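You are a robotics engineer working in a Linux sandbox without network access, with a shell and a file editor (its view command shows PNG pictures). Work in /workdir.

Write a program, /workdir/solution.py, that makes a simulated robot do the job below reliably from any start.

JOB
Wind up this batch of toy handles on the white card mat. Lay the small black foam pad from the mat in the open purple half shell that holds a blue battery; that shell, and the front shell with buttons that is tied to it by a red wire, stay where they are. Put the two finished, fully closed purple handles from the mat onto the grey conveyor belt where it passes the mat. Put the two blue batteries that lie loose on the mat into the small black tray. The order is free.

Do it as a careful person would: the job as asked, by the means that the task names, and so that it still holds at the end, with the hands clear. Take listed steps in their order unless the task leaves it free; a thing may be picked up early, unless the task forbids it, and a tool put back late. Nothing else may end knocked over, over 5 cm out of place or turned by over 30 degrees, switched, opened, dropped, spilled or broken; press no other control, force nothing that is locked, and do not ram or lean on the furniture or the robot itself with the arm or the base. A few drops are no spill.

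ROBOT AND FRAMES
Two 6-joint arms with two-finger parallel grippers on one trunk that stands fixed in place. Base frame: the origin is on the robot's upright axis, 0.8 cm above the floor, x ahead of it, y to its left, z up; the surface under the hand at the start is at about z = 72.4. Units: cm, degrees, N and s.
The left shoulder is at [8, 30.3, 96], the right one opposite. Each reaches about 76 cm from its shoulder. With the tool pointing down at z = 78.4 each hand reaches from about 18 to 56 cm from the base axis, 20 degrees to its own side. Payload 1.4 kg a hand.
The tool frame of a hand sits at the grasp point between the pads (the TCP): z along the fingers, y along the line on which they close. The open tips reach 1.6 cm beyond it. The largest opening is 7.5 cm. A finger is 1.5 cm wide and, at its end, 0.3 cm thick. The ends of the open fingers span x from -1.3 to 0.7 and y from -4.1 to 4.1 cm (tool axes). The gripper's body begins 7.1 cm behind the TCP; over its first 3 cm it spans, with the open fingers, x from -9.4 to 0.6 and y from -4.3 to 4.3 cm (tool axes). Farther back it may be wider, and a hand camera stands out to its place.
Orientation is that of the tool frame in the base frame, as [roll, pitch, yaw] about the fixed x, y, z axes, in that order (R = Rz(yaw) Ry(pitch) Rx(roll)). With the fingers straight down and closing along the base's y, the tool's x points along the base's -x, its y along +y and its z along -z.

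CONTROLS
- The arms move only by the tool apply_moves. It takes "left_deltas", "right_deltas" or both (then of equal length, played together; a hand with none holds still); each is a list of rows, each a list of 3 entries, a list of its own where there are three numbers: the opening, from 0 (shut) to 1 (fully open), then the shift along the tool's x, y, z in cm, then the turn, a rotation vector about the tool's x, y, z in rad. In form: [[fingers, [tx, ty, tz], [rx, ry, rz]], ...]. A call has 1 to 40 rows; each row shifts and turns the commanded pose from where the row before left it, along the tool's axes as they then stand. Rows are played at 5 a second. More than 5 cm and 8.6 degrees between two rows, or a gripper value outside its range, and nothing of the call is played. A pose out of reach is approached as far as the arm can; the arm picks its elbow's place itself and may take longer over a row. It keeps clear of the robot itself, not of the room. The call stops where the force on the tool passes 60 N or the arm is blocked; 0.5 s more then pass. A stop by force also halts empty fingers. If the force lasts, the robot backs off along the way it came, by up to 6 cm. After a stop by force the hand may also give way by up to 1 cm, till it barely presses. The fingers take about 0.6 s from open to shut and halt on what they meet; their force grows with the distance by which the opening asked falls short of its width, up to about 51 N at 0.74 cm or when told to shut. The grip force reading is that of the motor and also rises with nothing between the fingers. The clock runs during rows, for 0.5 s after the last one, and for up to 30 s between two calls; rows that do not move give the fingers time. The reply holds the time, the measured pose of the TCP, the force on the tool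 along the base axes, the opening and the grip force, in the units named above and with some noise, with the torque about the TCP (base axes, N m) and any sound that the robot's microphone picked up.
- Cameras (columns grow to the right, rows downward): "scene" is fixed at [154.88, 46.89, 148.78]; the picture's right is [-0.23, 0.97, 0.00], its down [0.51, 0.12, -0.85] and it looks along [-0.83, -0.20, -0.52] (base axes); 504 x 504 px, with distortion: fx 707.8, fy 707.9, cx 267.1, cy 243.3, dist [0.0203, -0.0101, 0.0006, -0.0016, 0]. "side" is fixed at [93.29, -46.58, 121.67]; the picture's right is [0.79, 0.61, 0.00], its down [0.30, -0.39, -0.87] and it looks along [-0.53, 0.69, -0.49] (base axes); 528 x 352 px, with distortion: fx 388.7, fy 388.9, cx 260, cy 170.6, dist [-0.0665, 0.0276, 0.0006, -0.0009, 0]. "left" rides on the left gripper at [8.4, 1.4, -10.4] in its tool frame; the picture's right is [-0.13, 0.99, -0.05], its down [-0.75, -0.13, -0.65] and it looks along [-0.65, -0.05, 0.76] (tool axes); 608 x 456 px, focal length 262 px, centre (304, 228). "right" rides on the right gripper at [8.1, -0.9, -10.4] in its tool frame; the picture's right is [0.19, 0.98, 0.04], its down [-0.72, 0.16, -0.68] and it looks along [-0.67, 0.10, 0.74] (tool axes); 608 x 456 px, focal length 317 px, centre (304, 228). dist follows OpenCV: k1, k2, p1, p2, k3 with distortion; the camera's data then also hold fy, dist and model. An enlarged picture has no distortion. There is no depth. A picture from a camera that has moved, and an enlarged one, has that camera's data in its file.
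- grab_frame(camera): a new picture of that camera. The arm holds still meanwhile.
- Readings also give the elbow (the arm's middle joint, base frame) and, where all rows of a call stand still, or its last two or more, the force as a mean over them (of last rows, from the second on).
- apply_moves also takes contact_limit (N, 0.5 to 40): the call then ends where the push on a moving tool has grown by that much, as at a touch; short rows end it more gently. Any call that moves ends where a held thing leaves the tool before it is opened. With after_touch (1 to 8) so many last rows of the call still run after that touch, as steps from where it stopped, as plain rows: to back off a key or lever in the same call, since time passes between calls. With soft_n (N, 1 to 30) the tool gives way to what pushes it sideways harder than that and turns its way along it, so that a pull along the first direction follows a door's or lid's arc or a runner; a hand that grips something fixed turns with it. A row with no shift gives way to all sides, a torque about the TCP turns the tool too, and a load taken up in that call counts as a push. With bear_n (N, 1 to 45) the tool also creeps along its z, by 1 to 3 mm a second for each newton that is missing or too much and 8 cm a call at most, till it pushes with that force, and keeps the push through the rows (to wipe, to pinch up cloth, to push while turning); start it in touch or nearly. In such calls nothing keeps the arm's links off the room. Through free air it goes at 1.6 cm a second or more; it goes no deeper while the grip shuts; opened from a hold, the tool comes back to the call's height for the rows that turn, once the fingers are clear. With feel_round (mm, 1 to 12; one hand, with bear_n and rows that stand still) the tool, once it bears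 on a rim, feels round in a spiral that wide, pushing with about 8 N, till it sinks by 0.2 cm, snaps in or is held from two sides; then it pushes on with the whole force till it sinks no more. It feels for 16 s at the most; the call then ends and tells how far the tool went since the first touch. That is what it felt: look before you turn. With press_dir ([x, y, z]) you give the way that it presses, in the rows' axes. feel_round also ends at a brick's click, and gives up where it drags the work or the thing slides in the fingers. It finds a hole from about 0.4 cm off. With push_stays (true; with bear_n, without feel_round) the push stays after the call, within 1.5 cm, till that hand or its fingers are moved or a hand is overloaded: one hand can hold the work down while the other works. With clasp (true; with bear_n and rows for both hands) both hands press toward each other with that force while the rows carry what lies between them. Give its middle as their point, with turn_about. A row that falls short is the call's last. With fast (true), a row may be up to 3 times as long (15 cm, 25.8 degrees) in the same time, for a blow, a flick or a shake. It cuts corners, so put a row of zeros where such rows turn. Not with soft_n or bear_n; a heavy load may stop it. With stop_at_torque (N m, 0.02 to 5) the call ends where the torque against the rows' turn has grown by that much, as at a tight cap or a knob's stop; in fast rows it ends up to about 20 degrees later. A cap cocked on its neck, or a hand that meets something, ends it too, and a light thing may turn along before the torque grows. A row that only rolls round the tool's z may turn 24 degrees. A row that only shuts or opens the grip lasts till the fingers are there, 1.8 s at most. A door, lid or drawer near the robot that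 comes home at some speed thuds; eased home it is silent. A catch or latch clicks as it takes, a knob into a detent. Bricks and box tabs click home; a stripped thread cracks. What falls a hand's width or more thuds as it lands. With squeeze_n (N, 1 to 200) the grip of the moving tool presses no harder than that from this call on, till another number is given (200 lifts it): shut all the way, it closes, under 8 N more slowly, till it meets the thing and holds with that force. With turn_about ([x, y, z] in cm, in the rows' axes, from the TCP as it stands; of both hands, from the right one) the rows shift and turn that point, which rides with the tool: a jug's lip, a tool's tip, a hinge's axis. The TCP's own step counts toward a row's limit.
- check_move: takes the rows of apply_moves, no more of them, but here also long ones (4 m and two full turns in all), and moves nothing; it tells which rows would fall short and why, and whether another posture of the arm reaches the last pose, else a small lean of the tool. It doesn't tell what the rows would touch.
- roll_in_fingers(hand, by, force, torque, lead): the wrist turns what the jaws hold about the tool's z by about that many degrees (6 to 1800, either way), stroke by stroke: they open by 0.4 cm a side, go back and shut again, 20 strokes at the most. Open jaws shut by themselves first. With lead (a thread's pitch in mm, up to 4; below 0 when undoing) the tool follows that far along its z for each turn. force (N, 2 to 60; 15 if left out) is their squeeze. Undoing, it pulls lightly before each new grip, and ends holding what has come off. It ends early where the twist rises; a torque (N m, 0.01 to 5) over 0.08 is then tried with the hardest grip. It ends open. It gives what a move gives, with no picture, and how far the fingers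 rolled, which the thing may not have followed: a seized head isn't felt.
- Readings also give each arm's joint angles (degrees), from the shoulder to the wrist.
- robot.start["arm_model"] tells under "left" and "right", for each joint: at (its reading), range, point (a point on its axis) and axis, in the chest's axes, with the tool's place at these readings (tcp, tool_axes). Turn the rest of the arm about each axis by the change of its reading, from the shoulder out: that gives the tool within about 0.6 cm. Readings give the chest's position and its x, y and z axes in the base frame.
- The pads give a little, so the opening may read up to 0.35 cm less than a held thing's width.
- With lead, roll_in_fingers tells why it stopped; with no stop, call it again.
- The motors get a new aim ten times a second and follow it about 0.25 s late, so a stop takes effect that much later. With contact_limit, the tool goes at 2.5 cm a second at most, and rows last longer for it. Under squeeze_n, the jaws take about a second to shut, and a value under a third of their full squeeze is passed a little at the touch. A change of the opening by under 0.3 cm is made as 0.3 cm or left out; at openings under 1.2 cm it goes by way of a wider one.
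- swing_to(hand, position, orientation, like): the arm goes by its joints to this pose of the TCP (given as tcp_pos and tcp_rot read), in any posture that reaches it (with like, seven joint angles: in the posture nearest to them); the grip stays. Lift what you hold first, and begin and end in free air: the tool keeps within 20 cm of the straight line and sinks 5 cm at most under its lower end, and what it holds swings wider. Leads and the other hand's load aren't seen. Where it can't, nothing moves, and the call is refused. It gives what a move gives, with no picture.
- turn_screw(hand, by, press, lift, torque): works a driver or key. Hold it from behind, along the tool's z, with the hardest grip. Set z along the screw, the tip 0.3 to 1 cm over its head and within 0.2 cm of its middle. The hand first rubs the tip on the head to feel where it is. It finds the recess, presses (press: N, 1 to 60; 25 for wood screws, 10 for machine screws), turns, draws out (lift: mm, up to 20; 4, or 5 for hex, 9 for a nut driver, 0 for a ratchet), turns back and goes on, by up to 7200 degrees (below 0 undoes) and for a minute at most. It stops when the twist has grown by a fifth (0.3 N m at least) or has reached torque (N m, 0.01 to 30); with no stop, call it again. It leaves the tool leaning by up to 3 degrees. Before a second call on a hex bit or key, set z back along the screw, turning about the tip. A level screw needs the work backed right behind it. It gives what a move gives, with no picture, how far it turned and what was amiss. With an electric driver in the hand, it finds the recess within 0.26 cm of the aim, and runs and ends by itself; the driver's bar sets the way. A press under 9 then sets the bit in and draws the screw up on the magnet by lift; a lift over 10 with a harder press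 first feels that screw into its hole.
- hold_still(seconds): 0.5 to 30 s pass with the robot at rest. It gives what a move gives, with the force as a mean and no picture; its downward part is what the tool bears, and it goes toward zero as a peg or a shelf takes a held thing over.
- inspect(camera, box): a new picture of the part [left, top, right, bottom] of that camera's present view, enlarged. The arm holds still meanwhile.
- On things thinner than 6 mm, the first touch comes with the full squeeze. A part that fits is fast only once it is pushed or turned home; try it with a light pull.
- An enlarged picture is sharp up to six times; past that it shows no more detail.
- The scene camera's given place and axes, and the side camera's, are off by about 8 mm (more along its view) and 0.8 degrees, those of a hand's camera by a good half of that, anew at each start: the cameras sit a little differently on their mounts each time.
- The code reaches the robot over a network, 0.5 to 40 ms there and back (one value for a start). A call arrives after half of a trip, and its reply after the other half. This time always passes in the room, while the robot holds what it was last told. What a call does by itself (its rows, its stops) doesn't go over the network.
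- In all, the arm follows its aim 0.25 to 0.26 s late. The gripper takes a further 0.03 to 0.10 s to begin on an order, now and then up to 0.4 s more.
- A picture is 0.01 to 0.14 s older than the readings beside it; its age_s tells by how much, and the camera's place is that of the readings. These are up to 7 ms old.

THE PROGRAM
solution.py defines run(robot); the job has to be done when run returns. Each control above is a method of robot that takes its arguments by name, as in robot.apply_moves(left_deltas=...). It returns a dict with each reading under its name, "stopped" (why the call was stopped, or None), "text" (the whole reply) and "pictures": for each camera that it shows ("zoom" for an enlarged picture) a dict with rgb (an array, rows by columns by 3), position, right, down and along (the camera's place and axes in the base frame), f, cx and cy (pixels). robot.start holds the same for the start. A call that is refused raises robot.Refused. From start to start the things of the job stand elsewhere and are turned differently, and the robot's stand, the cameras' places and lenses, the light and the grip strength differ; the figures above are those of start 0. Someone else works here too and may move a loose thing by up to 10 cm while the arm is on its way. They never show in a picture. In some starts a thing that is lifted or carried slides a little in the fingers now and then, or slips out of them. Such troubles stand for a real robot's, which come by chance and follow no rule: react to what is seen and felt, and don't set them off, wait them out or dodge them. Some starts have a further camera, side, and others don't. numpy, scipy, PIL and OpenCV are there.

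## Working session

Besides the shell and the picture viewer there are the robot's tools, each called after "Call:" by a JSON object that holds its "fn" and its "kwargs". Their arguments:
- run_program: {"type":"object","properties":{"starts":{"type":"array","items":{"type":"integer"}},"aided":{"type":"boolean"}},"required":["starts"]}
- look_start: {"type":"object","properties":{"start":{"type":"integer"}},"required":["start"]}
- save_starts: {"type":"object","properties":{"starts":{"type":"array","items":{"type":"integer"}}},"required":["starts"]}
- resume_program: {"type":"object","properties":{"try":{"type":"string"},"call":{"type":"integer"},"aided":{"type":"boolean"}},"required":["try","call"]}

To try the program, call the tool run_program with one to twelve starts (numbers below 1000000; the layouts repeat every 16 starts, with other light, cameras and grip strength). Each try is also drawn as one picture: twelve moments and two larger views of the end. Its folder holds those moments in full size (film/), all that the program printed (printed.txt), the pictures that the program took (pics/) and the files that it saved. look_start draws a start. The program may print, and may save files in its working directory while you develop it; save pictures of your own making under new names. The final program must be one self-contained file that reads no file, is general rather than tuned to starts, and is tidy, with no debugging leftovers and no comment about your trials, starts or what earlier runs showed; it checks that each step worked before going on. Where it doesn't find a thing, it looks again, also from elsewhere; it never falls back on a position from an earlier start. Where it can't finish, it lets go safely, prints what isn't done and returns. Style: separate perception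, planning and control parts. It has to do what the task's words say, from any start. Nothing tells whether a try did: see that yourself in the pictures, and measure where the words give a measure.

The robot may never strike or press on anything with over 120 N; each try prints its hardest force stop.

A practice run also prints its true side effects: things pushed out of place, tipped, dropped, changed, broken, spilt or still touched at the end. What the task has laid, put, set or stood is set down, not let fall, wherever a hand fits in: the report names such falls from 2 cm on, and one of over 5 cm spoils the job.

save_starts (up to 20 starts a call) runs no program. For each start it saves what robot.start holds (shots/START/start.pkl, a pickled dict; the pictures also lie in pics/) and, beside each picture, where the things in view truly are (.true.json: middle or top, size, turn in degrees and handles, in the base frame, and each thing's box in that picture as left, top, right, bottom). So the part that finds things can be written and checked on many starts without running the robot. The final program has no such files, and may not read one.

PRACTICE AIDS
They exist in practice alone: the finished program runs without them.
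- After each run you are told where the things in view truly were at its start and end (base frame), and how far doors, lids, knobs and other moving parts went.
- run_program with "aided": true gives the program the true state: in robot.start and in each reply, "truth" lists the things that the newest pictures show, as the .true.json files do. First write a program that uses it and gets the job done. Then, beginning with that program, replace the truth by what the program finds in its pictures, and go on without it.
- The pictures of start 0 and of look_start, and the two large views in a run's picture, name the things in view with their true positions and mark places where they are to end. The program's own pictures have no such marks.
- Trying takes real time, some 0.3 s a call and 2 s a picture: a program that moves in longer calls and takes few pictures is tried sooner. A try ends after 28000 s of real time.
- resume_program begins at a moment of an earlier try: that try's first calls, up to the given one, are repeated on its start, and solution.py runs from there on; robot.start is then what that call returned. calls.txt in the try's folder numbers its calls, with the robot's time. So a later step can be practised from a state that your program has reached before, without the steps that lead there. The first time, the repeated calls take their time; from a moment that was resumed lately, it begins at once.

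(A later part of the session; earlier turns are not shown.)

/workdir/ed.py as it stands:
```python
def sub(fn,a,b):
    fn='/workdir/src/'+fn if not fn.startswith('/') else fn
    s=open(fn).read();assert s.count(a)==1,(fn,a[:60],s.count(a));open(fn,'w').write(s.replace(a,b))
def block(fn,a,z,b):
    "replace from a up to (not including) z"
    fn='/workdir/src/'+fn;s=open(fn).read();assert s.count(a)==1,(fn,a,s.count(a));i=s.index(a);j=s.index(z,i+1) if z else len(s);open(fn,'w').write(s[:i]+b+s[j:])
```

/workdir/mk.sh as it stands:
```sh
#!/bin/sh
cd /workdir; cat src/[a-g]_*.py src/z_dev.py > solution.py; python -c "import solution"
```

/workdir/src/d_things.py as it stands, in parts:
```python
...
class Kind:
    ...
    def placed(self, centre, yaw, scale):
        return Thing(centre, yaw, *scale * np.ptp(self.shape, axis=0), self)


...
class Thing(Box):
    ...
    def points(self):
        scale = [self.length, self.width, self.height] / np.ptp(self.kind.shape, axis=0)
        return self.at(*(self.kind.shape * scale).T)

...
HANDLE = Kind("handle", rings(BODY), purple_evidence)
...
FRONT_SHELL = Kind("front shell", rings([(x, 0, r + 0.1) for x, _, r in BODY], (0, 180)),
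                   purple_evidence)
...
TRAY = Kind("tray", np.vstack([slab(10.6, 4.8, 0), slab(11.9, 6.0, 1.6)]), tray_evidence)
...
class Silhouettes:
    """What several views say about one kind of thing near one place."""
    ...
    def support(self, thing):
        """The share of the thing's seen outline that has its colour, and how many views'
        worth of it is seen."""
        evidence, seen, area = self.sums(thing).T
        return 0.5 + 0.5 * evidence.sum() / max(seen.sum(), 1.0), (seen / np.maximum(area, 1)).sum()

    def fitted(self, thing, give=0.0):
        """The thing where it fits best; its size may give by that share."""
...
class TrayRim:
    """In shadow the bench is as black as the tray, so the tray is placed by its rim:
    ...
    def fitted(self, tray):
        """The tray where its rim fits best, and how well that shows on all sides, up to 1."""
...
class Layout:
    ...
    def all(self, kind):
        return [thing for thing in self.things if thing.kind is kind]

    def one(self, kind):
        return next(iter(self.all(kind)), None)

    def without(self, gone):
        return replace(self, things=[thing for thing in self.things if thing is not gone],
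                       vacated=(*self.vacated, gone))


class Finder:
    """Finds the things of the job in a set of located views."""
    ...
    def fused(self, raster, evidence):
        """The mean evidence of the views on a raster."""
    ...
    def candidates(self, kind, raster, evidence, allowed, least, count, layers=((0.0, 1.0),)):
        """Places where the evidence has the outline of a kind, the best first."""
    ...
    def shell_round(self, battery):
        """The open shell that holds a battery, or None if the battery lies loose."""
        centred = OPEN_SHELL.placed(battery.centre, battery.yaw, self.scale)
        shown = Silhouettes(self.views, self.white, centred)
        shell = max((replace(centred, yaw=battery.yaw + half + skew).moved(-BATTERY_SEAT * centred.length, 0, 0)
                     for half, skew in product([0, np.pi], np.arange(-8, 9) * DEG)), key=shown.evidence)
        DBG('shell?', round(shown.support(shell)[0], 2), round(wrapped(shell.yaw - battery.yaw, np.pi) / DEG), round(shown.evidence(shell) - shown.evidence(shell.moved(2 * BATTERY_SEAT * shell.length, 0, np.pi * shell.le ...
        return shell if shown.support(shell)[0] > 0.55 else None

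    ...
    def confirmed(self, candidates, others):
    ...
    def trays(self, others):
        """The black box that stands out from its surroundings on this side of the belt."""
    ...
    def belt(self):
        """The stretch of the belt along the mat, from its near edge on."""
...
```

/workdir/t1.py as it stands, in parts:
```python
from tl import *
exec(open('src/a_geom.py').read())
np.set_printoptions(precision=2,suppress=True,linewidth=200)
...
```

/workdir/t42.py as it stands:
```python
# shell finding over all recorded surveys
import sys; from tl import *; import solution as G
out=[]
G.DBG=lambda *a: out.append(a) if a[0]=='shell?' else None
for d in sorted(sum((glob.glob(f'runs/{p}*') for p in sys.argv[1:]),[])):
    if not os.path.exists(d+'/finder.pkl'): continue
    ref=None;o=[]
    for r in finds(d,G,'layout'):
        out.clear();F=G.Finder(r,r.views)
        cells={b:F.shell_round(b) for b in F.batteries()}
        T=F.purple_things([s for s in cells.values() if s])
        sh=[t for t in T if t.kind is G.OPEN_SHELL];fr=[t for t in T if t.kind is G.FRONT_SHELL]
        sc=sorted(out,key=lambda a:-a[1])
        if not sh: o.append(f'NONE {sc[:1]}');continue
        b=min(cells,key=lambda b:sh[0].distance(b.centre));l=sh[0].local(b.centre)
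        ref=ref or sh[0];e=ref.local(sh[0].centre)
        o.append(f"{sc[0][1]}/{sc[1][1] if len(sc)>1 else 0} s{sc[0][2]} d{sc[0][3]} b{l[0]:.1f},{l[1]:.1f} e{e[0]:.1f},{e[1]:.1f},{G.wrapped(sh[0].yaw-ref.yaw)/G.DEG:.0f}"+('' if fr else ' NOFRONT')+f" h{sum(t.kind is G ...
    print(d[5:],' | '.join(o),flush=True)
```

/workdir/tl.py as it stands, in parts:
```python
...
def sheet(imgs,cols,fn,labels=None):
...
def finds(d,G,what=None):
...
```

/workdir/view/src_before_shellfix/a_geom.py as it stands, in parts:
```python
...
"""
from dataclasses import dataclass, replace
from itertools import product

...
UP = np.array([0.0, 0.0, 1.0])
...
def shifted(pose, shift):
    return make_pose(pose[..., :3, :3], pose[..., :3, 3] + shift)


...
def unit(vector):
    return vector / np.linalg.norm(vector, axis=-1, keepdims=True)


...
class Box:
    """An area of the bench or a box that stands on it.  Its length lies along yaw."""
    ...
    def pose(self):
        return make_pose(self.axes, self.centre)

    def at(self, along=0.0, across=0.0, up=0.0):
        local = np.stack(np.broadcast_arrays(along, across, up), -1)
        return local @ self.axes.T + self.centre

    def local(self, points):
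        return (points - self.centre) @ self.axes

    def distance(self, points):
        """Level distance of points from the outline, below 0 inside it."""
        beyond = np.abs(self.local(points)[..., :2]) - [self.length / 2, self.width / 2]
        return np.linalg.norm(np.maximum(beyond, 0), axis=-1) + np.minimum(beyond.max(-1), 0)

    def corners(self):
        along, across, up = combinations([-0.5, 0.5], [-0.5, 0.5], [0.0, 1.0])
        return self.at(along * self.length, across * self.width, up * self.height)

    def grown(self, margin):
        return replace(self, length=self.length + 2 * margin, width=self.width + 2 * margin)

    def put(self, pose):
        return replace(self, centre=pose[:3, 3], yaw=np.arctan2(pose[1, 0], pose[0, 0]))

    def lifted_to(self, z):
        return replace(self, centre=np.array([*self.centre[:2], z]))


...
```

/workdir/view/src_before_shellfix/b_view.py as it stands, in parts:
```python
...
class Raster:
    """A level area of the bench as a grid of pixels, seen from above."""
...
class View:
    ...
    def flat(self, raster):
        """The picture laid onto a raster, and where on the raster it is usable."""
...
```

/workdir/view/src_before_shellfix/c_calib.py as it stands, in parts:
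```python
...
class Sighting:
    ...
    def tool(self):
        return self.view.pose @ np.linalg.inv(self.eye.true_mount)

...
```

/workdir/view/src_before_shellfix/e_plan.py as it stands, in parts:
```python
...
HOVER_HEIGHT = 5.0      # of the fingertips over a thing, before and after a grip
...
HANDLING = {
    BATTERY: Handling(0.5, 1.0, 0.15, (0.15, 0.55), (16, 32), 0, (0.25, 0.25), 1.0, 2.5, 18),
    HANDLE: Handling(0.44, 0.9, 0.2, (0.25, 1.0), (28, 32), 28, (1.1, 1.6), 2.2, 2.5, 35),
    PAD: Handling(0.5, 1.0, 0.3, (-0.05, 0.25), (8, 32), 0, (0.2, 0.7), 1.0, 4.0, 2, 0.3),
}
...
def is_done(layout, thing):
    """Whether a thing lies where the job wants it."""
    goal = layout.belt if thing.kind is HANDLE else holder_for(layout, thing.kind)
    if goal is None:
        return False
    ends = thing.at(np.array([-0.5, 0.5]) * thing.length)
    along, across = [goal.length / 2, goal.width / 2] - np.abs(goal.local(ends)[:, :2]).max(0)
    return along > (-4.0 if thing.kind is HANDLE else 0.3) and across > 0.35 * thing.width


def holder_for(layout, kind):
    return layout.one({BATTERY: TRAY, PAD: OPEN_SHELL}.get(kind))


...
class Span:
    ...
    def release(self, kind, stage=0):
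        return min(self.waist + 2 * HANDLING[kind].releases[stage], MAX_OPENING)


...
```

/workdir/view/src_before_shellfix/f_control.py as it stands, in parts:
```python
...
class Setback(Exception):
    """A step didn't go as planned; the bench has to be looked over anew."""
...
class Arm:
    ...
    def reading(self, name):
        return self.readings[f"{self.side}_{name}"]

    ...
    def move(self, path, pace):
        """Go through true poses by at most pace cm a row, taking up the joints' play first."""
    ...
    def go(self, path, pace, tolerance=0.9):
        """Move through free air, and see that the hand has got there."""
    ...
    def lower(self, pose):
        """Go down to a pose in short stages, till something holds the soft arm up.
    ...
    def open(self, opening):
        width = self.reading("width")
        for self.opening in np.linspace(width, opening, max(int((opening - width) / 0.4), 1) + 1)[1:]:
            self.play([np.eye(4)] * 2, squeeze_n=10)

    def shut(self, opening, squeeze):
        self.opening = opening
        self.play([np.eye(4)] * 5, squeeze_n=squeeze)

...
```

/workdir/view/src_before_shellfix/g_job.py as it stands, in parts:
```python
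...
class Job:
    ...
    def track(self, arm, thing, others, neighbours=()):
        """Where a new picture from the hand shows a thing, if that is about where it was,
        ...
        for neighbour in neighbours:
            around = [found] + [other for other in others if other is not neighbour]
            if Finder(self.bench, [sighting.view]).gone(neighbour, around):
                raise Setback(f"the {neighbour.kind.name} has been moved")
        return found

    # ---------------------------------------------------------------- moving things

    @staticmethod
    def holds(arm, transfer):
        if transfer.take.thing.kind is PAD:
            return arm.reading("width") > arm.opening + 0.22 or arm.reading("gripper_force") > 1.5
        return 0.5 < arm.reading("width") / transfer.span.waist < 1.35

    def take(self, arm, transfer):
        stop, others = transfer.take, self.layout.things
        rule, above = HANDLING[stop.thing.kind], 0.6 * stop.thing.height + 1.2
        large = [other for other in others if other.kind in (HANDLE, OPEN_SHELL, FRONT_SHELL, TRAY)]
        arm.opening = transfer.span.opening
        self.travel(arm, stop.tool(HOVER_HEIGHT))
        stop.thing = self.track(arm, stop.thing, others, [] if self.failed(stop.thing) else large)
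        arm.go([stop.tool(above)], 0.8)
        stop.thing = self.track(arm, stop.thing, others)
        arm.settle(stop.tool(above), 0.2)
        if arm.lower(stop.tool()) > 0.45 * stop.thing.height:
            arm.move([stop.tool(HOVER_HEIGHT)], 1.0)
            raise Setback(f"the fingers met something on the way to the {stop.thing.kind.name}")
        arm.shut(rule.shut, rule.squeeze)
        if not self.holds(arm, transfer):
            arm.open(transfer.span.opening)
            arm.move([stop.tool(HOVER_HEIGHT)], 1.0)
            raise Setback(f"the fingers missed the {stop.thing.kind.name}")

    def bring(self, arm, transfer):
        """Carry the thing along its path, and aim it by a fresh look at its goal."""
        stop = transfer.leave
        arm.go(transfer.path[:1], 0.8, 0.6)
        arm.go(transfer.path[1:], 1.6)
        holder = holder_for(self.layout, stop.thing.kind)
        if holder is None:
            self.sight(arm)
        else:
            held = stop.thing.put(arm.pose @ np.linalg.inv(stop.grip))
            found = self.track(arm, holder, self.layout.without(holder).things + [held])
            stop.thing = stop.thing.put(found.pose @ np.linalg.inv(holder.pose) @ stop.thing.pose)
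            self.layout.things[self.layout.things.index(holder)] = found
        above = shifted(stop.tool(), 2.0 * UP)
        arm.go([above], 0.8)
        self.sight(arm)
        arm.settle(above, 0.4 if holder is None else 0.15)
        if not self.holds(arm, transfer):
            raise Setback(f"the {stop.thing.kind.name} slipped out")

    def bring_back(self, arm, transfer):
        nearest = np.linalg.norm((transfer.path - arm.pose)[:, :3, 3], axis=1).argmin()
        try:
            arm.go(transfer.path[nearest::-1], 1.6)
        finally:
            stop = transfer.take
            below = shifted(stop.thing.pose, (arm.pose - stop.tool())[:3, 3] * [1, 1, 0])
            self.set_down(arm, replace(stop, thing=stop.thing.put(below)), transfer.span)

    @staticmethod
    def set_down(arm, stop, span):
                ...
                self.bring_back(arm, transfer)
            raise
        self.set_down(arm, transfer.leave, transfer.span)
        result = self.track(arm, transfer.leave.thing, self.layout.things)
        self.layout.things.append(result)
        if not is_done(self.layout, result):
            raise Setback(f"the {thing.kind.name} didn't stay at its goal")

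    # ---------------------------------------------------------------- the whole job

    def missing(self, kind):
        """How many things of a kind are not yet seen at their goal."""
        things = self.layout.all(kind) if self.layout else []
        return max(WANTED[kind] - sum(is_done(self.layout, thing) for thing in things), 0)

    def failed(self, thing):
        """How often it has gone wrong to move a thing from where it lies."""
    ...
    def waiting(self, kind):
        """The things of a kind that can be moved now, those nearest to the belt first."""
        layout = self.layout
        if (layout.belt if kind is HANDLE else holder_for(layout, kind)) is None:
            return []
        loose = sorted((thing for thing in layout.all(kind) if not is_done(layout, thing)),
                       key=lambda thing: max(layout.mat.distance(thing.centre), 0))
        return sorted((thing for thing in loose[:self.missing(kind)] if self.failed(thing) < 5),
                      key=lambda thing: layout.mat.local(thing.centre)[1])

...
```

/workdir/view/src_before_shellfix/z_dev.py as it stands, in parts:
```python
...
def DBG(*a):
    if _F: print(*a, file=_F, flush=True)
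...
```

```bash
cd /workdir && python - <<'E'
from ed import *
sub('d_things.py','return shell if shown.support(shell)[0] > 0.55 else None','return shell if shown.support(shell)[0] > 0.52 else None')
block('g_job.py','    def bring_back(self, arm, transfer):','    # ---------------------------------------------------------------- the whole job','''    @staticmethod
    def set_down(arm, transfer):
        """Lower the thing at its goal and let go, unless the fingers jam as they open."""
        kind = transfer.leave.thing.kind
        arm.lower(transfer.leave.tool())
        arm.open(transfer.span.release(kind))
        if arm.reading("width") < arm.opening - 0.25:
            arm.shut(HANDLING[kind].shut, HANDLING[kind].squeeze)
            raise Setback(f"the fingers had no room to let go of the {kind.name}")

    def bring_back(self, arm, transfer):
        """Set the thing down where it came from, or else as near to there as the arm gets."""
        nearest = np.linalg.norm((transfer.path - arm.pose)[:, :3, 3], axis=1).argmin()
        with suppress(Setback):
            arm.go(transfer.path[nearest::-1], 1.2)
        stop = transfer.take
        below = shifted(stop.thing.pose, (arm.pose - stop.tool())[:3, 3] * [1, 1, 0])
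        stop = replace(stop, thing=stop.thing.put(below))
        with suppress(Setback):
            arm.lower(stop.tool())
        arm.open(transfer.span.release(stop.thing.kind))
        self.withdraw(arm, stop, transfer.span)

    @staticmethod
    def withdraw(arm, stop, span):
        arm.move([shifted(stop.tool(0.3), 0.7 * UP)], 0.4)
        arm.opening = span.release(stop.thing.kind, 1)
        arm.move([stop.tool(HOVER_HEIGHT)], 0.4)

    def transfer(self, transfer):
        """Move one thing to its goal and see that it lies there."""
        arm, thing = self.arms[transfer.side], transfer.take.thing
        self.layout = self.layout.without(thing)
        self.take(arm, transfer)
        try:
            self.bring(arm, transfer)
            self.set_down(arm, transfer)
        except Exception:
            if self.holds(arm, transfer):
                self.bring_back(arm, transfer)
            raise
        self.withdraw(arm, transfer.leave, transfer.span)
        result = self.track(arm, transfer.leave.thing, self.layout.things)
        self.layout.things.append(result)
        if not is_done(self.layout, result):
            raise Setback(f"the {thing.kind.name} didn't stay at its goal")

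''')
sub('g_job.py','''        """The things of a kind that can be moved now, those nearest to the belt first."""
        layout = self.layout
        if (layout.belt if kind is HANDLE else holder_for(layout, kind)) is None:
            return []
''','''        """The things of a kind that can be moved now, those nearest to the belt first.
        The handles can be told from the shells only where these have been found."""
        layout = self.layout
        if not all([layout.belt, layout.one(FRONT_SHELL)] if kind is HANDLE else [holder_for(layout, kind)]):
            return []
''')
sub('a_geom.py','from dataclasses import dataclass, replace\n','from contextlib import suppress\nfrom dataclasses import dataclass, replace\n')
E
./mk.sh
cat t39.py t40.py | head -60
```

```text
import sys;from tl import *
import solution as G
I=[];N=[]
for d in sys.argv[1:]:
    R=list(finds('runs/'+d,G))
    for r in (R[0],R[-1]):
        sh=[t for t in r.things if t.kind is G.OPEN_SHELL][0];k=r.mat.width/G.MAT_WIDTH
        ra=G.Raster(G.Box(sh.at(up=1.1*k),sh.yaw,18*k,5*k),38/k)
        v=max(r.views,key=lambda v:G.unit(v.pose[:3,3]-sh.centre)[2]*v.flat(ra)[1].mean())
        a=u8(255*(v.flat(ra)[0]/255)**.55)
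        for x in range(-8,9,2): cv2.putText(a,str(x),(int(ra.pixels(sh.at(x*k))[0])-6,185),0,.45,(255,0,0),1)
        I.append(a);N.append(d[4:])
sheet(I,2,'view/s.png',N)
import sys;from tl import *
import solution as G
I=[];N=[]
for d in sorted(sum((glob.glob(f'runs/{p}*') for p in sys.argv[1:]),[])):
    o=''
    for r in list(finds(d,G,'layout'))[1:][-2:]:
        tr=[t for t in r.things if t.kind is G.TRAY]
        if not tr: continue
        tr=tr[0];B=[b for b in r.things if b.kind is G.BATTERY and tr.distance(b.centre)<0];worst=9
        for b in B:
            m=[tr.length/2,tr.width/2]-np.abs(tr.local(b.at(np.array([-.5,.5])*b.length))[:,:2]).max(0);o+=' %.1f/%.1f'%tuple(m);worst=min(worst,m[0]+.4,m[1])
        o+=' |'
        if worst<.9 or len(B)<2:
            ra=G.Raster(tr.grown(1.5).lifted_to(tr.centre[2]+.8),18)
            v=max(r.views,key=lambda v:G.unit(v.pose[:3,3]-tr.centre)[2]*v.flat(ra)[1].mean());a=u8(255*(v.flat(ra)[0]/255)**.6)
            for t in B+[tr]: cv2.polylines(a,[cv2.convexHull(ra.cast(v.pose[:3,3],t.points()).astype(np.int32))],True,(255,0,0),1)
            I.append(a);N.append(d[6:8]+'_'+d.split('start')[1]+f'#{r.n}')
    print(d[6:],o)
sheet(I,5,'view/s.png',N)
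```

```bash
cd /workdir && cat > t43.py <<'E'
# audit: full layout over all recorded surveys
import sys; from tl import *; import solution as G
from collections import Counter
want={'handle':2,'battery':2,'foam pad':1,'open shell':1,'front shell':1,'tray':1,"hammer's head":1,"hammer's shaft":1}
for d in sorted(sum((glob.glob(f'runs/{p}*') for p in sys.argv[1:]),[])):
    if not os.path.exists(d+'/finder.pkl'): continue
    o=[];ref=None
    for r in finds(d,G,'layout'):
        L=G.Finder(r,r.views).layout();c=Counter(t.kind.name for t in L.things);ref=ref or L
        s=''.join(str(sum(G.is_done(L,t) for t in L.all(k))) for k in G.WANTED)
        s+=''.join(f' {k}={c[k]}#{r.n}' for k in want if c[k]!=want[k])
        if L.belt is None: s+=' NOBELT'
        elif ref.belt is not None:
            e=ref.belt.local(L.belt.corners())[:,1]-ref.belt.local(ref.belt.corners())[:,1]
            if abs(e).max()>1.0: s+=' belt%.1f'%abs(e).max()
        for k in (G.TRAY,G.OPEN_SHELL,G.FRONT_SHELL,G.HAMMER_HEAD):
            if L.one(k) and ref.one(k):
                e=np.linalg.norm(L.one(k).centre-ref.one(k).centre)
                if e>(1.5 if k is G.HAMMER_HEAD else .7): s+=f' {k.name[:2]}{e:.1f}'
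        o.append(s)
    print(d[5:],'|'.join(o),flush=True)
E
export OMP_NUM_THREADS=1 OPENBLAS_NUM_THREADS=1; (python t43.py 014_start17 014_start2[1245] 014_start3 016 > view/a.txt 2>&1 &  python t43.py 017 019 020 021 022 > view/b.txt 2>&1; wait); cat view/a.txt view/b.txt
```

```text
014_start17 000|221
014_start21 000|221
014_start22 000|210|210|211|211|211|211|211|211|211
014_start24 000|221 ha1.7|221 ha2.0|221 ha1.8|221 ha2.0|221 ha2.0|221 ha2.0|221 ha1.7|221 ha1.8|221 ha2.0|221 ha1.8
014_start25 000|220|221
014_start30 000|000|000|021|021|021|021|021|021|021
014_start35 000|100|020 tray=0#190 ha3.9|020 tray=0#220 ha4.0|020 tray=0#250 ha4.0|020 tray=0#280 ha4.0|020 tray=0#310 ha4.0|020 tray=0#337 ha4.0|020 tray=0#367 ha4.0|020 tray=0#397 ha4.0|020 tray=0#427 ha3.9|020 tray=0#454 ha3.9|020 tray=0#481 ha4.0|220 ha4.0
016_start39 000|221
017_start26 000|221
017_start28 000|000|120 battery=1#185|121
017_start31 000 battery=3#27|221 battery=3#153
017_start38 000|221|221
017_start46 000|221
017_start51 000|220|221
019_start108 000|221
020_start1003 000|221|221
020_start2517 000|221
020_start40961 000|221
020_start777777 000|221
021_start114 000|000|000|000|110|120|221
021_start115 000|000|000|100|100|100|110|121|121|121|221
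022_start131 000|000|210 tr1.1 op0.7|220 tr1.1|220 tr1.1 op0.8|220 tr1.1 op0.7|220 foam pad=0#350 open shell=0#350 front shell=0#350 tr1.1|220 foam pad=0#374 open shell=0#374 front shell=0#374 tr1.1
```

```bash
cd /workdir && cat > t44.py <<'E'
import sys; from tl import *; import solution as G
G.DBG=lambda *a: print(*a) if 'tray' in a else None
d=glob.glob(f'runs/{sys.argv[1]}*')[0];I=[];N=[]
R=list(finds(d,G,'layout'));tr=G.Finder(R[0],R[0].views).layout().one(G.TRAY)
for r in [R[int(i)] for i in sys.argv[2:]]:
    F=G.Finder(r,r.views);L=F.layout();print(r.n,[np.round(G.Silhouettes(r.views,r.white,tr,L.all(G.BATTERY)).support(tr),2)],G.TrayRim(r.views,tr).fitted(tr)[1])
    ra=G.Raster(tr.grown(9).lifted_to(tr.centre[2]+1),14)
    v=max(r.views,key=lambda v:G.unit(v.pose[:3,3]-tr.centre)[2]*v.flat(ra)[1].mean());I+=[u8(255*(v.flat(ra)[0]/255)**.6),u8(np.dstack([127+127*F.fused(ra,G.tray_evidence)]*3))];N+=[r.n]*2
sheet(I,2,'view/s.png',N)
E
export OMP_NUM_THREADS=1; python t44.py 014_start35 0 2 13; grep -h "cand tray" runs/*/dbg.txt | awk '{print $3}' | sort -n | uniq -c | tr '\n' ';' | tr -s ' '
```

```text
cand tray 1.33
 1 0.8; 1 0.85; 1 0.9; 4 0.91; 1 0.93; 1 0.97; 1 0.98; 1 0.99; 1 1.0; 1 1.01; 1 1.09; 1 1.11; 1 1.12; 1 1.14; 1 1.15; 1 1.16; 1 1.18; 3 1.19; 1 1.21; 1 1.22; 1 1.23; 1 1.25; 2 1.27; 2 1.31; 2 1.32; 1 1.34; 2 1.35; 1 1.36; 1 1.39; 3 1.4; 1 1.42; 2 1.44; 1 1.52; 1 1.53; 1 1.55; 1 1.58; 2 1.63; 1 1.64; 1 1.65; 1 1.67; 1 1.74; 1 1.75;Traceback (most recent call last):
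  File "/workdir/t44.py", line 4, in <module>
    R=list(finds(d,G,'layout'));tr=G.Finder(R[0],R[0].views).layout().one(G.TRAY)
                                   ~~~~~~~~~~~~~~~~~~~~~~~~~~~~~~~~^^
  File "/workdir/solution.py", line 1950, in new
    r = old(self, *a, **k); fn(self, r, *a, **k); return r
  File "/workdir/solution.py", line 1950, in new
    r = old(self, *a, **k); fn(self, r, *a, **k); return r
                            ~~^^^^^^^^^^^^^^^^^^
  File "/workdir/solution.py", line 1968, in <lambda>
    _wrap(Finder, 'layout', lambda s, L: DBG('LAYOUT', ' '.join(f"{t.kind.name[:2]}{L.mat.local(t.centre)[:2].round(1).tolist()}{'*' if t.kind in WANTED and is_done(L, t) else ''}" for t in L.things), L.belt and L.mat.local(L.belt.at(0, L.belt.width / 2))))
                                         ~~~^^^^^^^^^^^^^^^^^^^^^^^^^^^^^^^^^^^^^^^^^^^^^^^^^^^^^^^^^^^^^^^^^^^^^^^^^^^^^^^^^^^^^^^^^^^^^^^^^^^^^^^^^^^^^^^^^^^^^^^^^^^^^^^^^^^^^^^^^^^^^^^^^^^^^^^^^^^^^^^^^^^^^^^^^^^^^^^^^^^^^^^^^^^^^^^^^^^^^^^^^^^^^^^^^^^^
  File "/workdir/t44.py", line 2, in <lambda>
    G.DBG=lambda *a: print(*a) if 'tray' in a else None
                                  ^^^^^^^^^^^
ValueError: The truth value of an array with more than one element is ambiguous. Use a.any() or a.all()
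```

View /workdir/view/s.png

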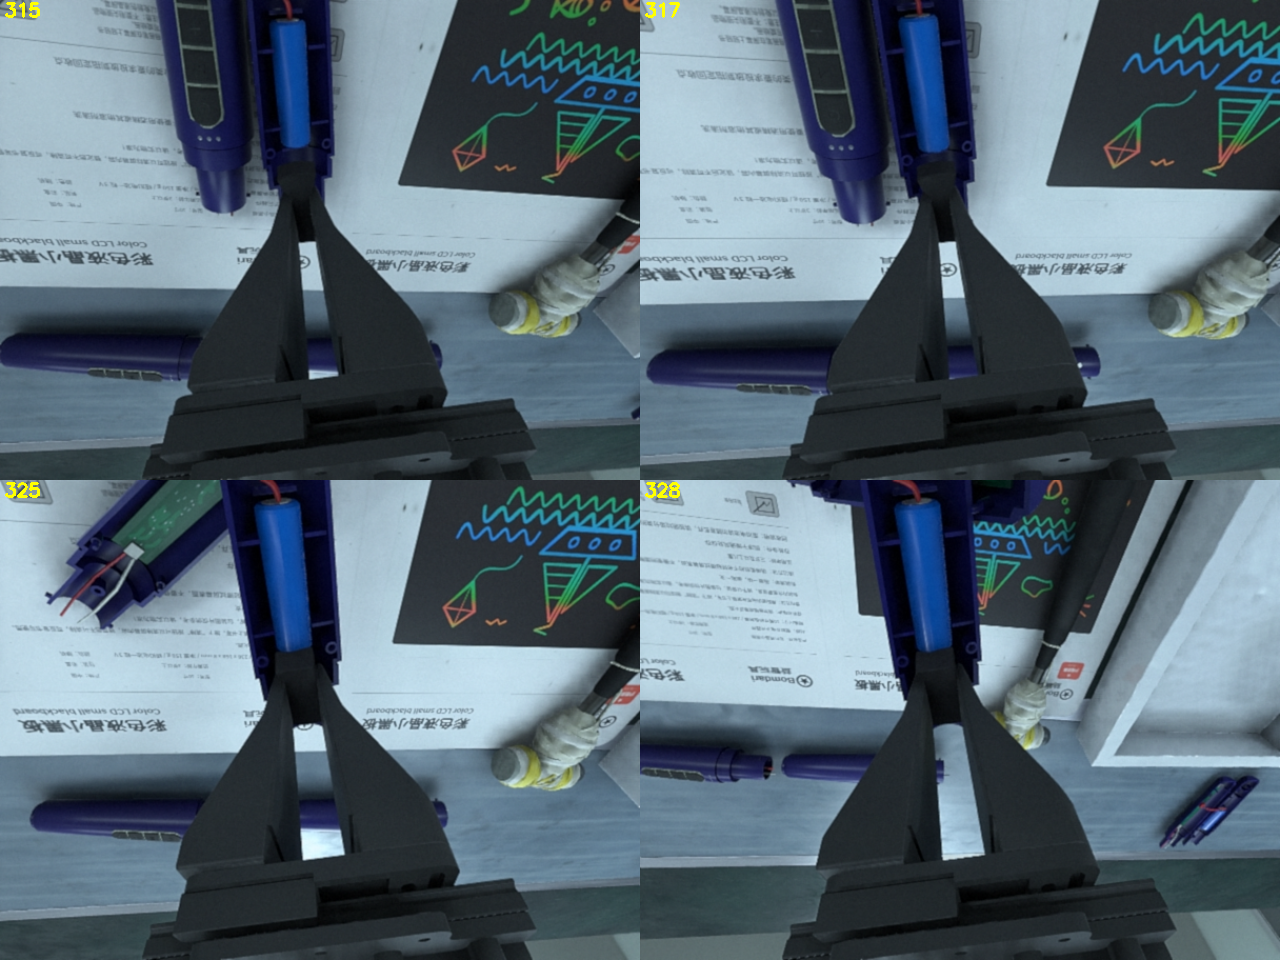

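```bash
cd /workdir && sed -i "s/if 'tray' in a else/if a[:2]==('cand','tray') else/" t44.py; export OMP_NUM_THREADS=1; python t44.py 014_start35 0 2 13
```

```text
cand tray 1.33
cand tray 1.33
35 [array([0.96, 4.04])] 0.74159867
cand tray 0.94
190 [array([0.87, 3.2 ])] 0.83535373
cand tray 0.94
508 [array([0.85, 2.67])] 0.88360757
```

View /workdir/view/s.png

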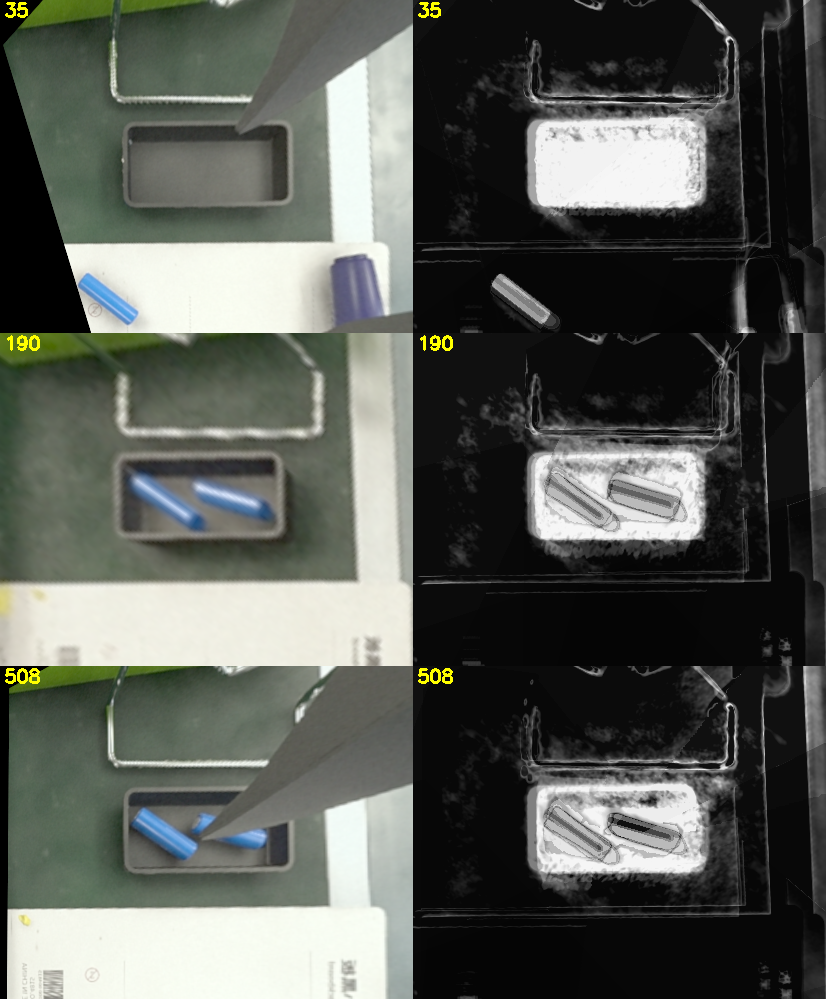

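```bash
cd /workdir && cat > t45.py <<'E'
# tray candidates in recorded surveys
import sys; from tl import *; import solution as G
sc=[]
G.DBG=lambda *a: sc.append(a[2]) if a[:2]==('cand','tray') else None
for d in sorted(sum((glob.glob(f'runs/{p}*') for p in sys.argv[1:]),[])):
    if not os.path.exists(d+'/finder.pkl'): continue
    R=list(finds(d,G,'layout'));ref=[t for t in R[0].things if t.kind is G.TRAY][0];T=[];X=[]
    for r in R[:4]:
        F=G.Finder(r,r.views);others=[t for t in r.things if t.kind in(G.BATTERY,G.HANDLE,G.OPEN_SHELL,G.FRONT_SHELL)]
        raster=G.Raster(F.mat.grown(30).lifted_to(F.mat.centre[2]+1.0),2);bench=G.Box(F.mat.at(-0.5*F.mat.length,2.0),F.mat.yaw,44,F.mat.width)
        for c in F.candidates(G.TRAY,raster,F.fused(raster,G.tray_evidence),bench.distance(raster.points())<0,0.3,3,((0.0,1.0),(1.0,1.0),(2.3,-1.0))):
            S=G.Silhouettes(r.views,r.white,c,others);t=S.fitted(c,.08);sh,seen=S.support(t)
            t=G.TRAY.placed(t.centre,t.yaw,F.scale);rim=G.TrayRim(r.views,t).fitted(t)[1]
            (T if np.linalg.norm(t.centre-ref.centre)<2.5 else X).append([sc[-1],sh,seen,rim,*F.mat.local(t.centre)[:2]])
    T=np.array(T);print(d[5:],len(T),len(R[:4]),'true min',T.min(0)[:4],'false',*[np.array(x).round(2) for x in sorted(X)[-1:]],'max rim',max([x[3] for x in X if x[1]>.65 and x[2]>.5],default=0).__round__(2),flush=True)
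E
export OMP_NUM_THREADS=1 OPENBLAS_NUM_THREADS=1; (python t45.py 014 016 > view/a.txt 2>&1 &  python t45.py 017 019 020 021 022 > view/b.txt 2>&1; wait); cat view/a.txt view/b.txt
```

```text
014_start17 2 2 true min [1.26 0.79 3.09 0.83] false max rim 0
014_start21 2 2 true min [1.31 0.83 3.29 0.66] false [ 0.34  0.54  3.8   0.46 -4.99  0.76] max rim 0
014_start22 4 4 true min [1.3  0.79 2.74 0.79] false [  0.62   0.87   2.73   0.07 -40.93 -17.39] max rim 0.07
014_start23 1 4 true min [1.55 0.92 3.96 0.79] false [  1.35   0.87   2.53   0.29 -42.83  12.74] max rim 0.29
014_start24 4 4 true min [1.25 0.79 2.37 0.84] false [  0.57   0.52   2.86   0.14 -18.91 -11.52] max rim 0
014_start25 3 3 true min [1.27 0.8  2.72 0.63] false [  0.64   0.73   3.2    0.26  -9.78 -11.75] max rim 0.26
014_start30 4 4 true min [1.57 0.93 3.99 0.77] false [  0.75   0.67   2.66   0.27 -14.08 -11.47] max rim 0.27
014_start35 7 4 true min [0.94 0.64 3.23 0.2 ] false [  0.93   0.57   4.83   0.31 -30.35  -5.44] max rim 0
016_start39 2 2 true min [1.38 0.82 2.6  0.61] false [ 0.6   0.32  1.45  0.24 -5.54 -0.03] max rim 0.07
017_start26 2 2 true min [1.   0.8  3.75 0.85] false max rim 0
017_start28 6 4 true min [0.48 0.63 3.06 0.42] false [  0.53   0.65   3.76   0.41 -36.58  -6.27] max rim 0.36
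017_start31 2 2 true min [1.23 0.82 3.43 0.79] false [ 0.59  0.3   4.05  0.2  -3.99 -1.82] max rim 0
017_start38 3 3 true min [1.29 0.76 3.02 0.8 ] false [  0.59   0.39   2.92   0.16 -18.09 -11.84] max rim 0
017_start46 3 2 true min [0.5  0.64 3.51 0.55] false [  0.5    0.61   4.19   0.29 -38.04   0.17] max rim 0.11
017_start51 3 3 true min [1.18 0.83 3.22 0.8 ] false [ 0.35  0.53  4.1   0.38 -4.61  0.46] max rim 0.12
019_start108 2 2 true min [1.01 0.81 3.32 0.83] false [ 0.54  0.26  3.56  0.27 -3.53 -1.32] max rim 0
020_start1003 3 3 true min [0.91 0.8  2.9  0.78] false [  0.62   0.54   2.79   0.44 -37.08   1.09] max rim 0
020_start2517 2 2 true min [1.27 0.78 2.87 0.64] false [  0.35   0.59   3.55   0.25 -16.11  19.44] max rim 0
020_start40961 2 2 true min [1.   0.8  4.21 0.88] false max rim 0
020_start777777 2 2 true min [1.35 0.87 4.25 0.89] false max rim 0
021_start114 5 4 true min [0.46 0.69 3.84 0.33] false [  0.66   0.61   2.78   0.29  -8.25 -10.69] max rim 0.33
021_start115 8 4 true min [0.55 0.76 4.52 0.23] false [ 0.58  0.32  3.81  0.31 -3.16 -1.45] max rim 0
022_start131 5 4 true min [0.48 0.83 2.95 0.62] false [  0.61   0.67   2.94   0.13 -39.36 -15.72] max rim 0.37
```

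```bash
cd /workdir && sed -i 's/centre\[2\]+1.0),2)/centre[2]+1.0),5)/' t45.py; export OMP_NUM_THREADS=1 OPENBLAS_NUM_THREADS=1; (python t45.py 014 016 > view/a.txt 2>&1 &  python t45.py 017 019 020 021 022 > view/b.txt 2>&1; wait); cat view/a.txt view/b.txt | cut -c1-110
```

```text
014_start17 2 2 true min [1.45 0.79 3.1  0.84] false [ 0.64  0.52  3.6   0.36 -5.32  0.74] max rim 0.39
014_start21 2 2 true min [1.53 0.82 3.35 0.59] false [ 0.77  0.54  3.85  0.46 -4.98  0.61] max rim 0
014_start22 4 4 true min [1.29 0.79 2.74 0.79] false [  0.67   0.56   3.15   0.2  -16.46 -11.89] max rim 0.08
014_start23 1 4 true min [1.67 0.92 3.96 0.8 ] false [  1.5    0.84   2.57   0.22 -42.63  12.67] max rim 0.29
014_start24 4 4 true min [1.21 0.8  2.39 0.84] false [  0.49   0.54   2.75   0.19 -18.91 -11.64] max rim 0.09
014_start25 3 3 true min [1.27 0.83 2.72 0.65] false [  0.52   0.73   3.08   0.25  -9.9  -11.83] max rim 0.25
014_start30 4 4 true min [1.59 0.93 3.99 0.77] false [  0.66   0.64   2.88   0.27 -14.08 -11.17] max rim 0
014_start35 8 4 true min [0.45 0.64 3.15 0.18] false [ 0.49  0.64  0.95  0.4  -4.21  1.15] max rim 0
016_start39 2 2 true min [1.34 0.82 2.61 0.65] false [  0.52   0.78   2.53   0.07 -51.77 -17.75] max rim 0.07
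017_start26 2 2 true min [1.27 0.81 3.7  0.85] false [ 0.6   0.47  3.39  0.42 -5.24  1.07] max rim 0.18
017_start28 4 4 true min [1.17 0.86 3.22 0.82] false [  0.43   0.64   2.04   0.16 -51.98 -17.9 ] max rim 0
017_start31 2 2 true min [1.28 0.82 3.43 0.8 ] false [ 0.42  0.38  3.07  0.36 -3.95 -0.92] max rim 0
017_start38 3 3 true min [1.25 0.76 3.04 0.8 ] false [  0.4    0.41   2.88   0.18 -19.28 -11.98] max rim 0.42
017_start46 2 2 true min [1.13 0.82 3.52 0.78] false [ 0.41  0.28  4.21  0.11 -4.81 -0.93] max rim 0.12
017_start51 4 3 true min [0.41 0.58 3.2  0.35] false [ 0.73  0.53  4.16  0.36 -4.57  0.06] max rim 0.42
019_start108 2 2 true min [1.06 0.82 3.3  0.83] false [ 0.35  0.3   1.46  0.28 -4.77 -1.05] max rim 0
020_start1003 3 3 true min [0.98 0.8  2.9  0.78] false [ 0.47  0.59  2.99  0.25 -6.89 22.46] max rim 0.26
020_start2517 2 2 true min [1.47 0.78 2.86 0.6 ] false [ 0.68  0.5   3.61  0.38 -4.73  0.91] max rim 0
020_start40961 3 2 true min [0.42 0.57 4.19 0.52] false [ 0.61  0.49  3.61  0.4  -4.68  0.91] max rim 0
020_start777777 2 2 true min [1.56 0.87 4.25 0.88] false [ 0.68  0.54  3.81  0.4  -5.26  0.79] max rim 0.43
021_start114 4 4 true min [1.4  0.94 3.84 0.74] false [  0.65   0.61   2.78   0.29  -8.29 -10.7 ] max rim 0.39
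021_start115 6 4 true min [0.4  0.65 4.34 0.29] false [ 0.54  0.59  0.88  0.44 -4.17  0.66] max rim 0
022_start131 4 4 true min [1.09 0.84 2.94 0.84] false [ 0.69  0.78  0.97  0.42 -4.    0.56] max rim 0.42
```

```bash
cd /workdir && python - <<'E'
from ed import *
block('d_things.py','    def trays(self, others):','    def hammer_parts','''    def trays(self, others):
        """The black box with a rim that stands out from its surroundings on this side of the belt."""
        bench = Box(self.mat.at(-0.5 * self.mat.length, 2.0, 1.0), self.mat.yaw, 44, self.mat.width)
        raster = Raster(bench.grown(10), 5)
        found = self.candidates(TRAY, raster, self.fused(raster, tray_evidence),
                                bench.distance(raster.points()) < 0, 0.6, 3,
                                ((0.0, 1.0), (1.0, 1.0), (2.3, -1.0)))
        for candidate in found:
            for box in self.confirmed([candidate], others):
                tray = TRAY.placed(box.centre, box.yaw, self.scale)
                tray, share = TrayRim(self.views, tray).fitted(tray)
                DBG('tray rim', round(share, 2))
                if share > 0.48:
                    return [tray]
        return []

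''')
E
./mk.sh; sed -i 's/^from collections/sc=[];G.DBG=lambda *a: sc.append(a[-1]) if a[:2]==("cand","tray") or a[0]=="tray rim" else None\nfrom collections/; s/    print(d\[5:\],/    print(d[5:],len(sc)\/2\/len(o),min(sc[::2]),min(sc[1::2]),/; s/    o=\[\];ref=None/    o=[];ref=None;sc.clear()/' t43.py
export OMP_NUM_THREADS=1 OPENBLAS_NUM_THREADS=1; (python t43.py 014_start17 014_start2[125] 014_start35 016 > view/a.txt 2>&1 &  python t43.py 017 019 020 021 > view/b.txt 2>&1; wait); cat view/a.txt view/b.txt
```

```text
014_start17 1.0 1.45 0.83 000|221
014_start21 1.0 1.54 0.61 000|221
014_start22 1.0 1.26 0.79 000|210|210|211|211|211|211|211|211|211
014_start25 1.0 1.27 0.65 000|220|221
014_start35 1.0 1.04 0.74 000|100|220 ha3.9|220 ha4.0|220 ha4.0|220 ha4.0|220 ha4.0|220 ha4.0|220 ha4.0|220 ha4.0|220 ha3.9|220 ha3.9|220 ha4.0|220 ha4.0
016_start39 1.0 1.34 0.66 000|221
017_start26 1.0 1.28 0.85 000|221
017_start28 1.0 1.16 0.83 000|000|120 battery=1#185|221
017_start31 1.0 1.29 0.8 000 battery=3#27|221 battery=3#153
017_start38 1.0 1.24 0.79 000|221|221
017_start46 1.0 1.13 0.8 000|221
017_start51 1.0 1.44 0.8 000|220|221
019_start108 1.0 1.07 0.83 000|221
020_start1003 1.0 0.98 0.78 000|221|221
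020_start2517 1.0 1.46 0.61 000|221
020_start40961 1.0 1.26 0.9 000|221
020_start777777 1.0 1.56 0.89 000|221
021_start114 1.0 1.12 0.74 000|000|000|000|110|120|221
021_start115 1.0 1.27 0.79 000|000|000|100|100|100|110|121|121|121|221
```

```bash
cd /workdir; export OMP_NUM_THREADS=1 OPENBLAS_NUM_THREADS=1; sed -i 's/        tr=\[t for t in r.things if t.kind is G.TRAY\]/        r.things=G.Finder(r,r.views).layout().things;tr=[t for t in r.things if t.kind is G.TRAY]/' t40.py; python t40.py 017_start2 017_start3 020 021 022
```

```text
17_start26  1.5/1.5 1.3/1.8 |
17_start28  2.8/1.8 | 3.2/3.2 0.4/1.4 |
17_start31  1.1/1.7 1.9/2.1 |
17_start38  1.2/1.3 1.6/2.2 | 1.2/1.1 1.5/2.1 |
20_start1003  2.3/2.7 1.2/0.6 | 1.6/2.5 1.5/1.6 |
20_start2517  1.7/1.4 1.6/1.8 |
20_start40961  1.7/1.6 0.7/1.4 |
20_start777777  1.3/2.0 2.1/1.5 |
21_start114  1.2/1.9 | 1.9/2.0 1.2/1.9 |
21_start115  1.6/1.7 | 0.9/1.4 1.6/1.7 |
22_start131  1.3/1.9 1.6/1.4 | 1.6/1.5 1.2/2.0 |
```

View /workdir/view/s.png

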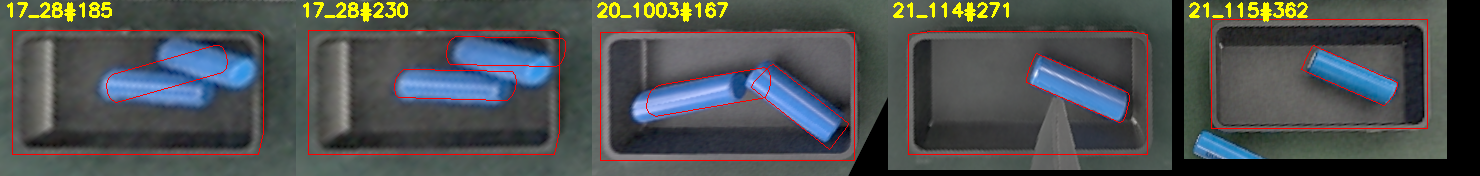

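```bash
cd /workdir && python - <<'E'
from ed import *
sub('e_plan.py','else 0.3) and across','else 0.55) and across')
E
./mk.sh; (cat src/z_trouble.py; echo "MODE='slip'") >> solution.py; python -c "import solution"
```

```text
(no output)
```

Call:
{"fn": "run_program", "kwargs": {"starts": [131], "aided": true}}

```text
start 131: the program ran to its end; ended at 435 s after 253 calls; force stops 0; side effects: none; picture: runs/023_start131/film.png
truly, at the start (base frame, cm): foam pad middle [42.4, 31.4, 72.3]; toy handle number one middle [39.0, 20.0, 72.5], turned -82.0 degrees; finished handle number twelve middle [25.6, 14.8, 73.4], turned 11.0 degrees; conveyor belt top [68.3, 18.4, 71.6], turned -90.0 degrees; finished handle number fourteen middle [51.4, 8.7, 73.4], turned -4.0 degrees; spare battery middle [34.3, 8.5, 72.5], turned -24.0 degrees; small parts tray top [40.9, -6.3, 71.9], turned -89.0 degrees; spare battery middle [33.8, 2.8, 72.5], turned -51.0 degrees; crumpled wad of tape middle [28.1, -0.6, 72.0], turned -128.0 degrees; crumpled wad of tape middle [24.8, -0.3, 71.9], turned -15.0 degrees; flat strip of tape middle [23.6, 25.3, 71.9], turned -58.0 degrees; finished handle number twelve power button middle [25.2, 16.8, 75.2], slid to -0.0 (shut 0.0, open 0.1); card mat top [38.3, 22.8, 71.8], turned -89.0 degrees; finished handle number twelve mode button middle [25.4, 15.4, 75.1], slid to -0.0 (shut 0.0, open 0.1); battery middle [40.0, 20.2, 72.9], turned -82.0 degrees; finished handle number twelve minus button middle [25.9, 13.0, 74.9], slid to -0.0 (shut 0.0, open 0.1)
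truly, at the end (base frame, cm): foam pad middle [34.3, 19.3, 73.5]; toy handle number one middle [39.0, 20.0, 72.5], turned -82.0 degrees; finished handle number twelve middle [60.7, 26.7, 73.2], turned -1.0 degrees; conveyor belt top [68.3, 18.4, 71.6], turned -90.0 degrees; finished handle number fourteen middle [61.3, 8.8, 73.2], turned 169.0 degrees; spare battery middle [42.5, -7.9, 72.5], turned -84.0 degrees; small parts tray top [40.9, -6.7, 71.9], turned -86.0 degrees; spare battery middle [38.8, -6.6, 72.5], turned -74.0 degrees; crumpled wad of tape middle [26.6, 48.0, 76.6], turned -18.0 degrees; stop button middle [40.2, -45.4, 77.9], slid to -0.0 (shut 0.0, open 0.4); start button middle [40.3, -41.8, 77.9], slid to -0.0 (shut 0.0, open 0.4); speed dial middle [40.2, -50.5, 78.4], turned to 0.0 degrees (shut -90.0, open 90.0); direction switch middle [40.2, -55.1, 78.4], turned to -30.0 degrees (shut -30.0, open 30.0); reset button middle [44.9, -48.7, 77.9], slid to -0.0 (shut 0.0, open 0.4); flat strip of tape middle [26.7, 45.4, 71.9], turned -105.0 degrees; main switch middle [40.1, -59.7, 78.4], turned to 45.0 degrees (shut -45.0, open 45.0)
truly, parts that move: finished handle number twelve power button slides from 0 (shut) to 1 (open) mm: -0 at the start, -0 to -0 on the way, -0 at the end; finished handle number twelve mode button slides from 0 (shut) to 1 (open) mm: -0 at the start, -0 to -0 on the way, -0 at the end; finished handle number twelve minus button slides from 0 (shut) to 1 (open) mm: -0 at the start, -0 to -0 on the way, -0 at the end; finished handle number twelve plus button slides from 0 (shut) to 1 (open) mm: -0 at the start, -0 to -0 on the way, -0 at the end; stop button slides from 0 (shut) to 4 (open) mm: -0 at the start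, -0 to -0 on the way, -0 at the end; start button slides from 0 (shut) to 4 (open) mm: -0 at the start, -0 to -0 on the way, -0 at the end; speed dial turns from -90 (shut) to 90 (open) degrees: 0 at the start, 0 to 0 on the way, 0 at the end; main switch turns from -45 (shut) to 45 (open) degrees: 45 at the start, 45 to 45 on the way, 45 at the end
TEST let go battery 25
Looking again: test.
TEST let go handle 22
Looking again: test.
TEST let go foam pad 21
Looking again: test.
```

```bash
cd /workdir && ./mk.sh; rm -rf runs/00[1-3]*/pics runs/01[0-4]*/pics
```

```text
(no output)
```

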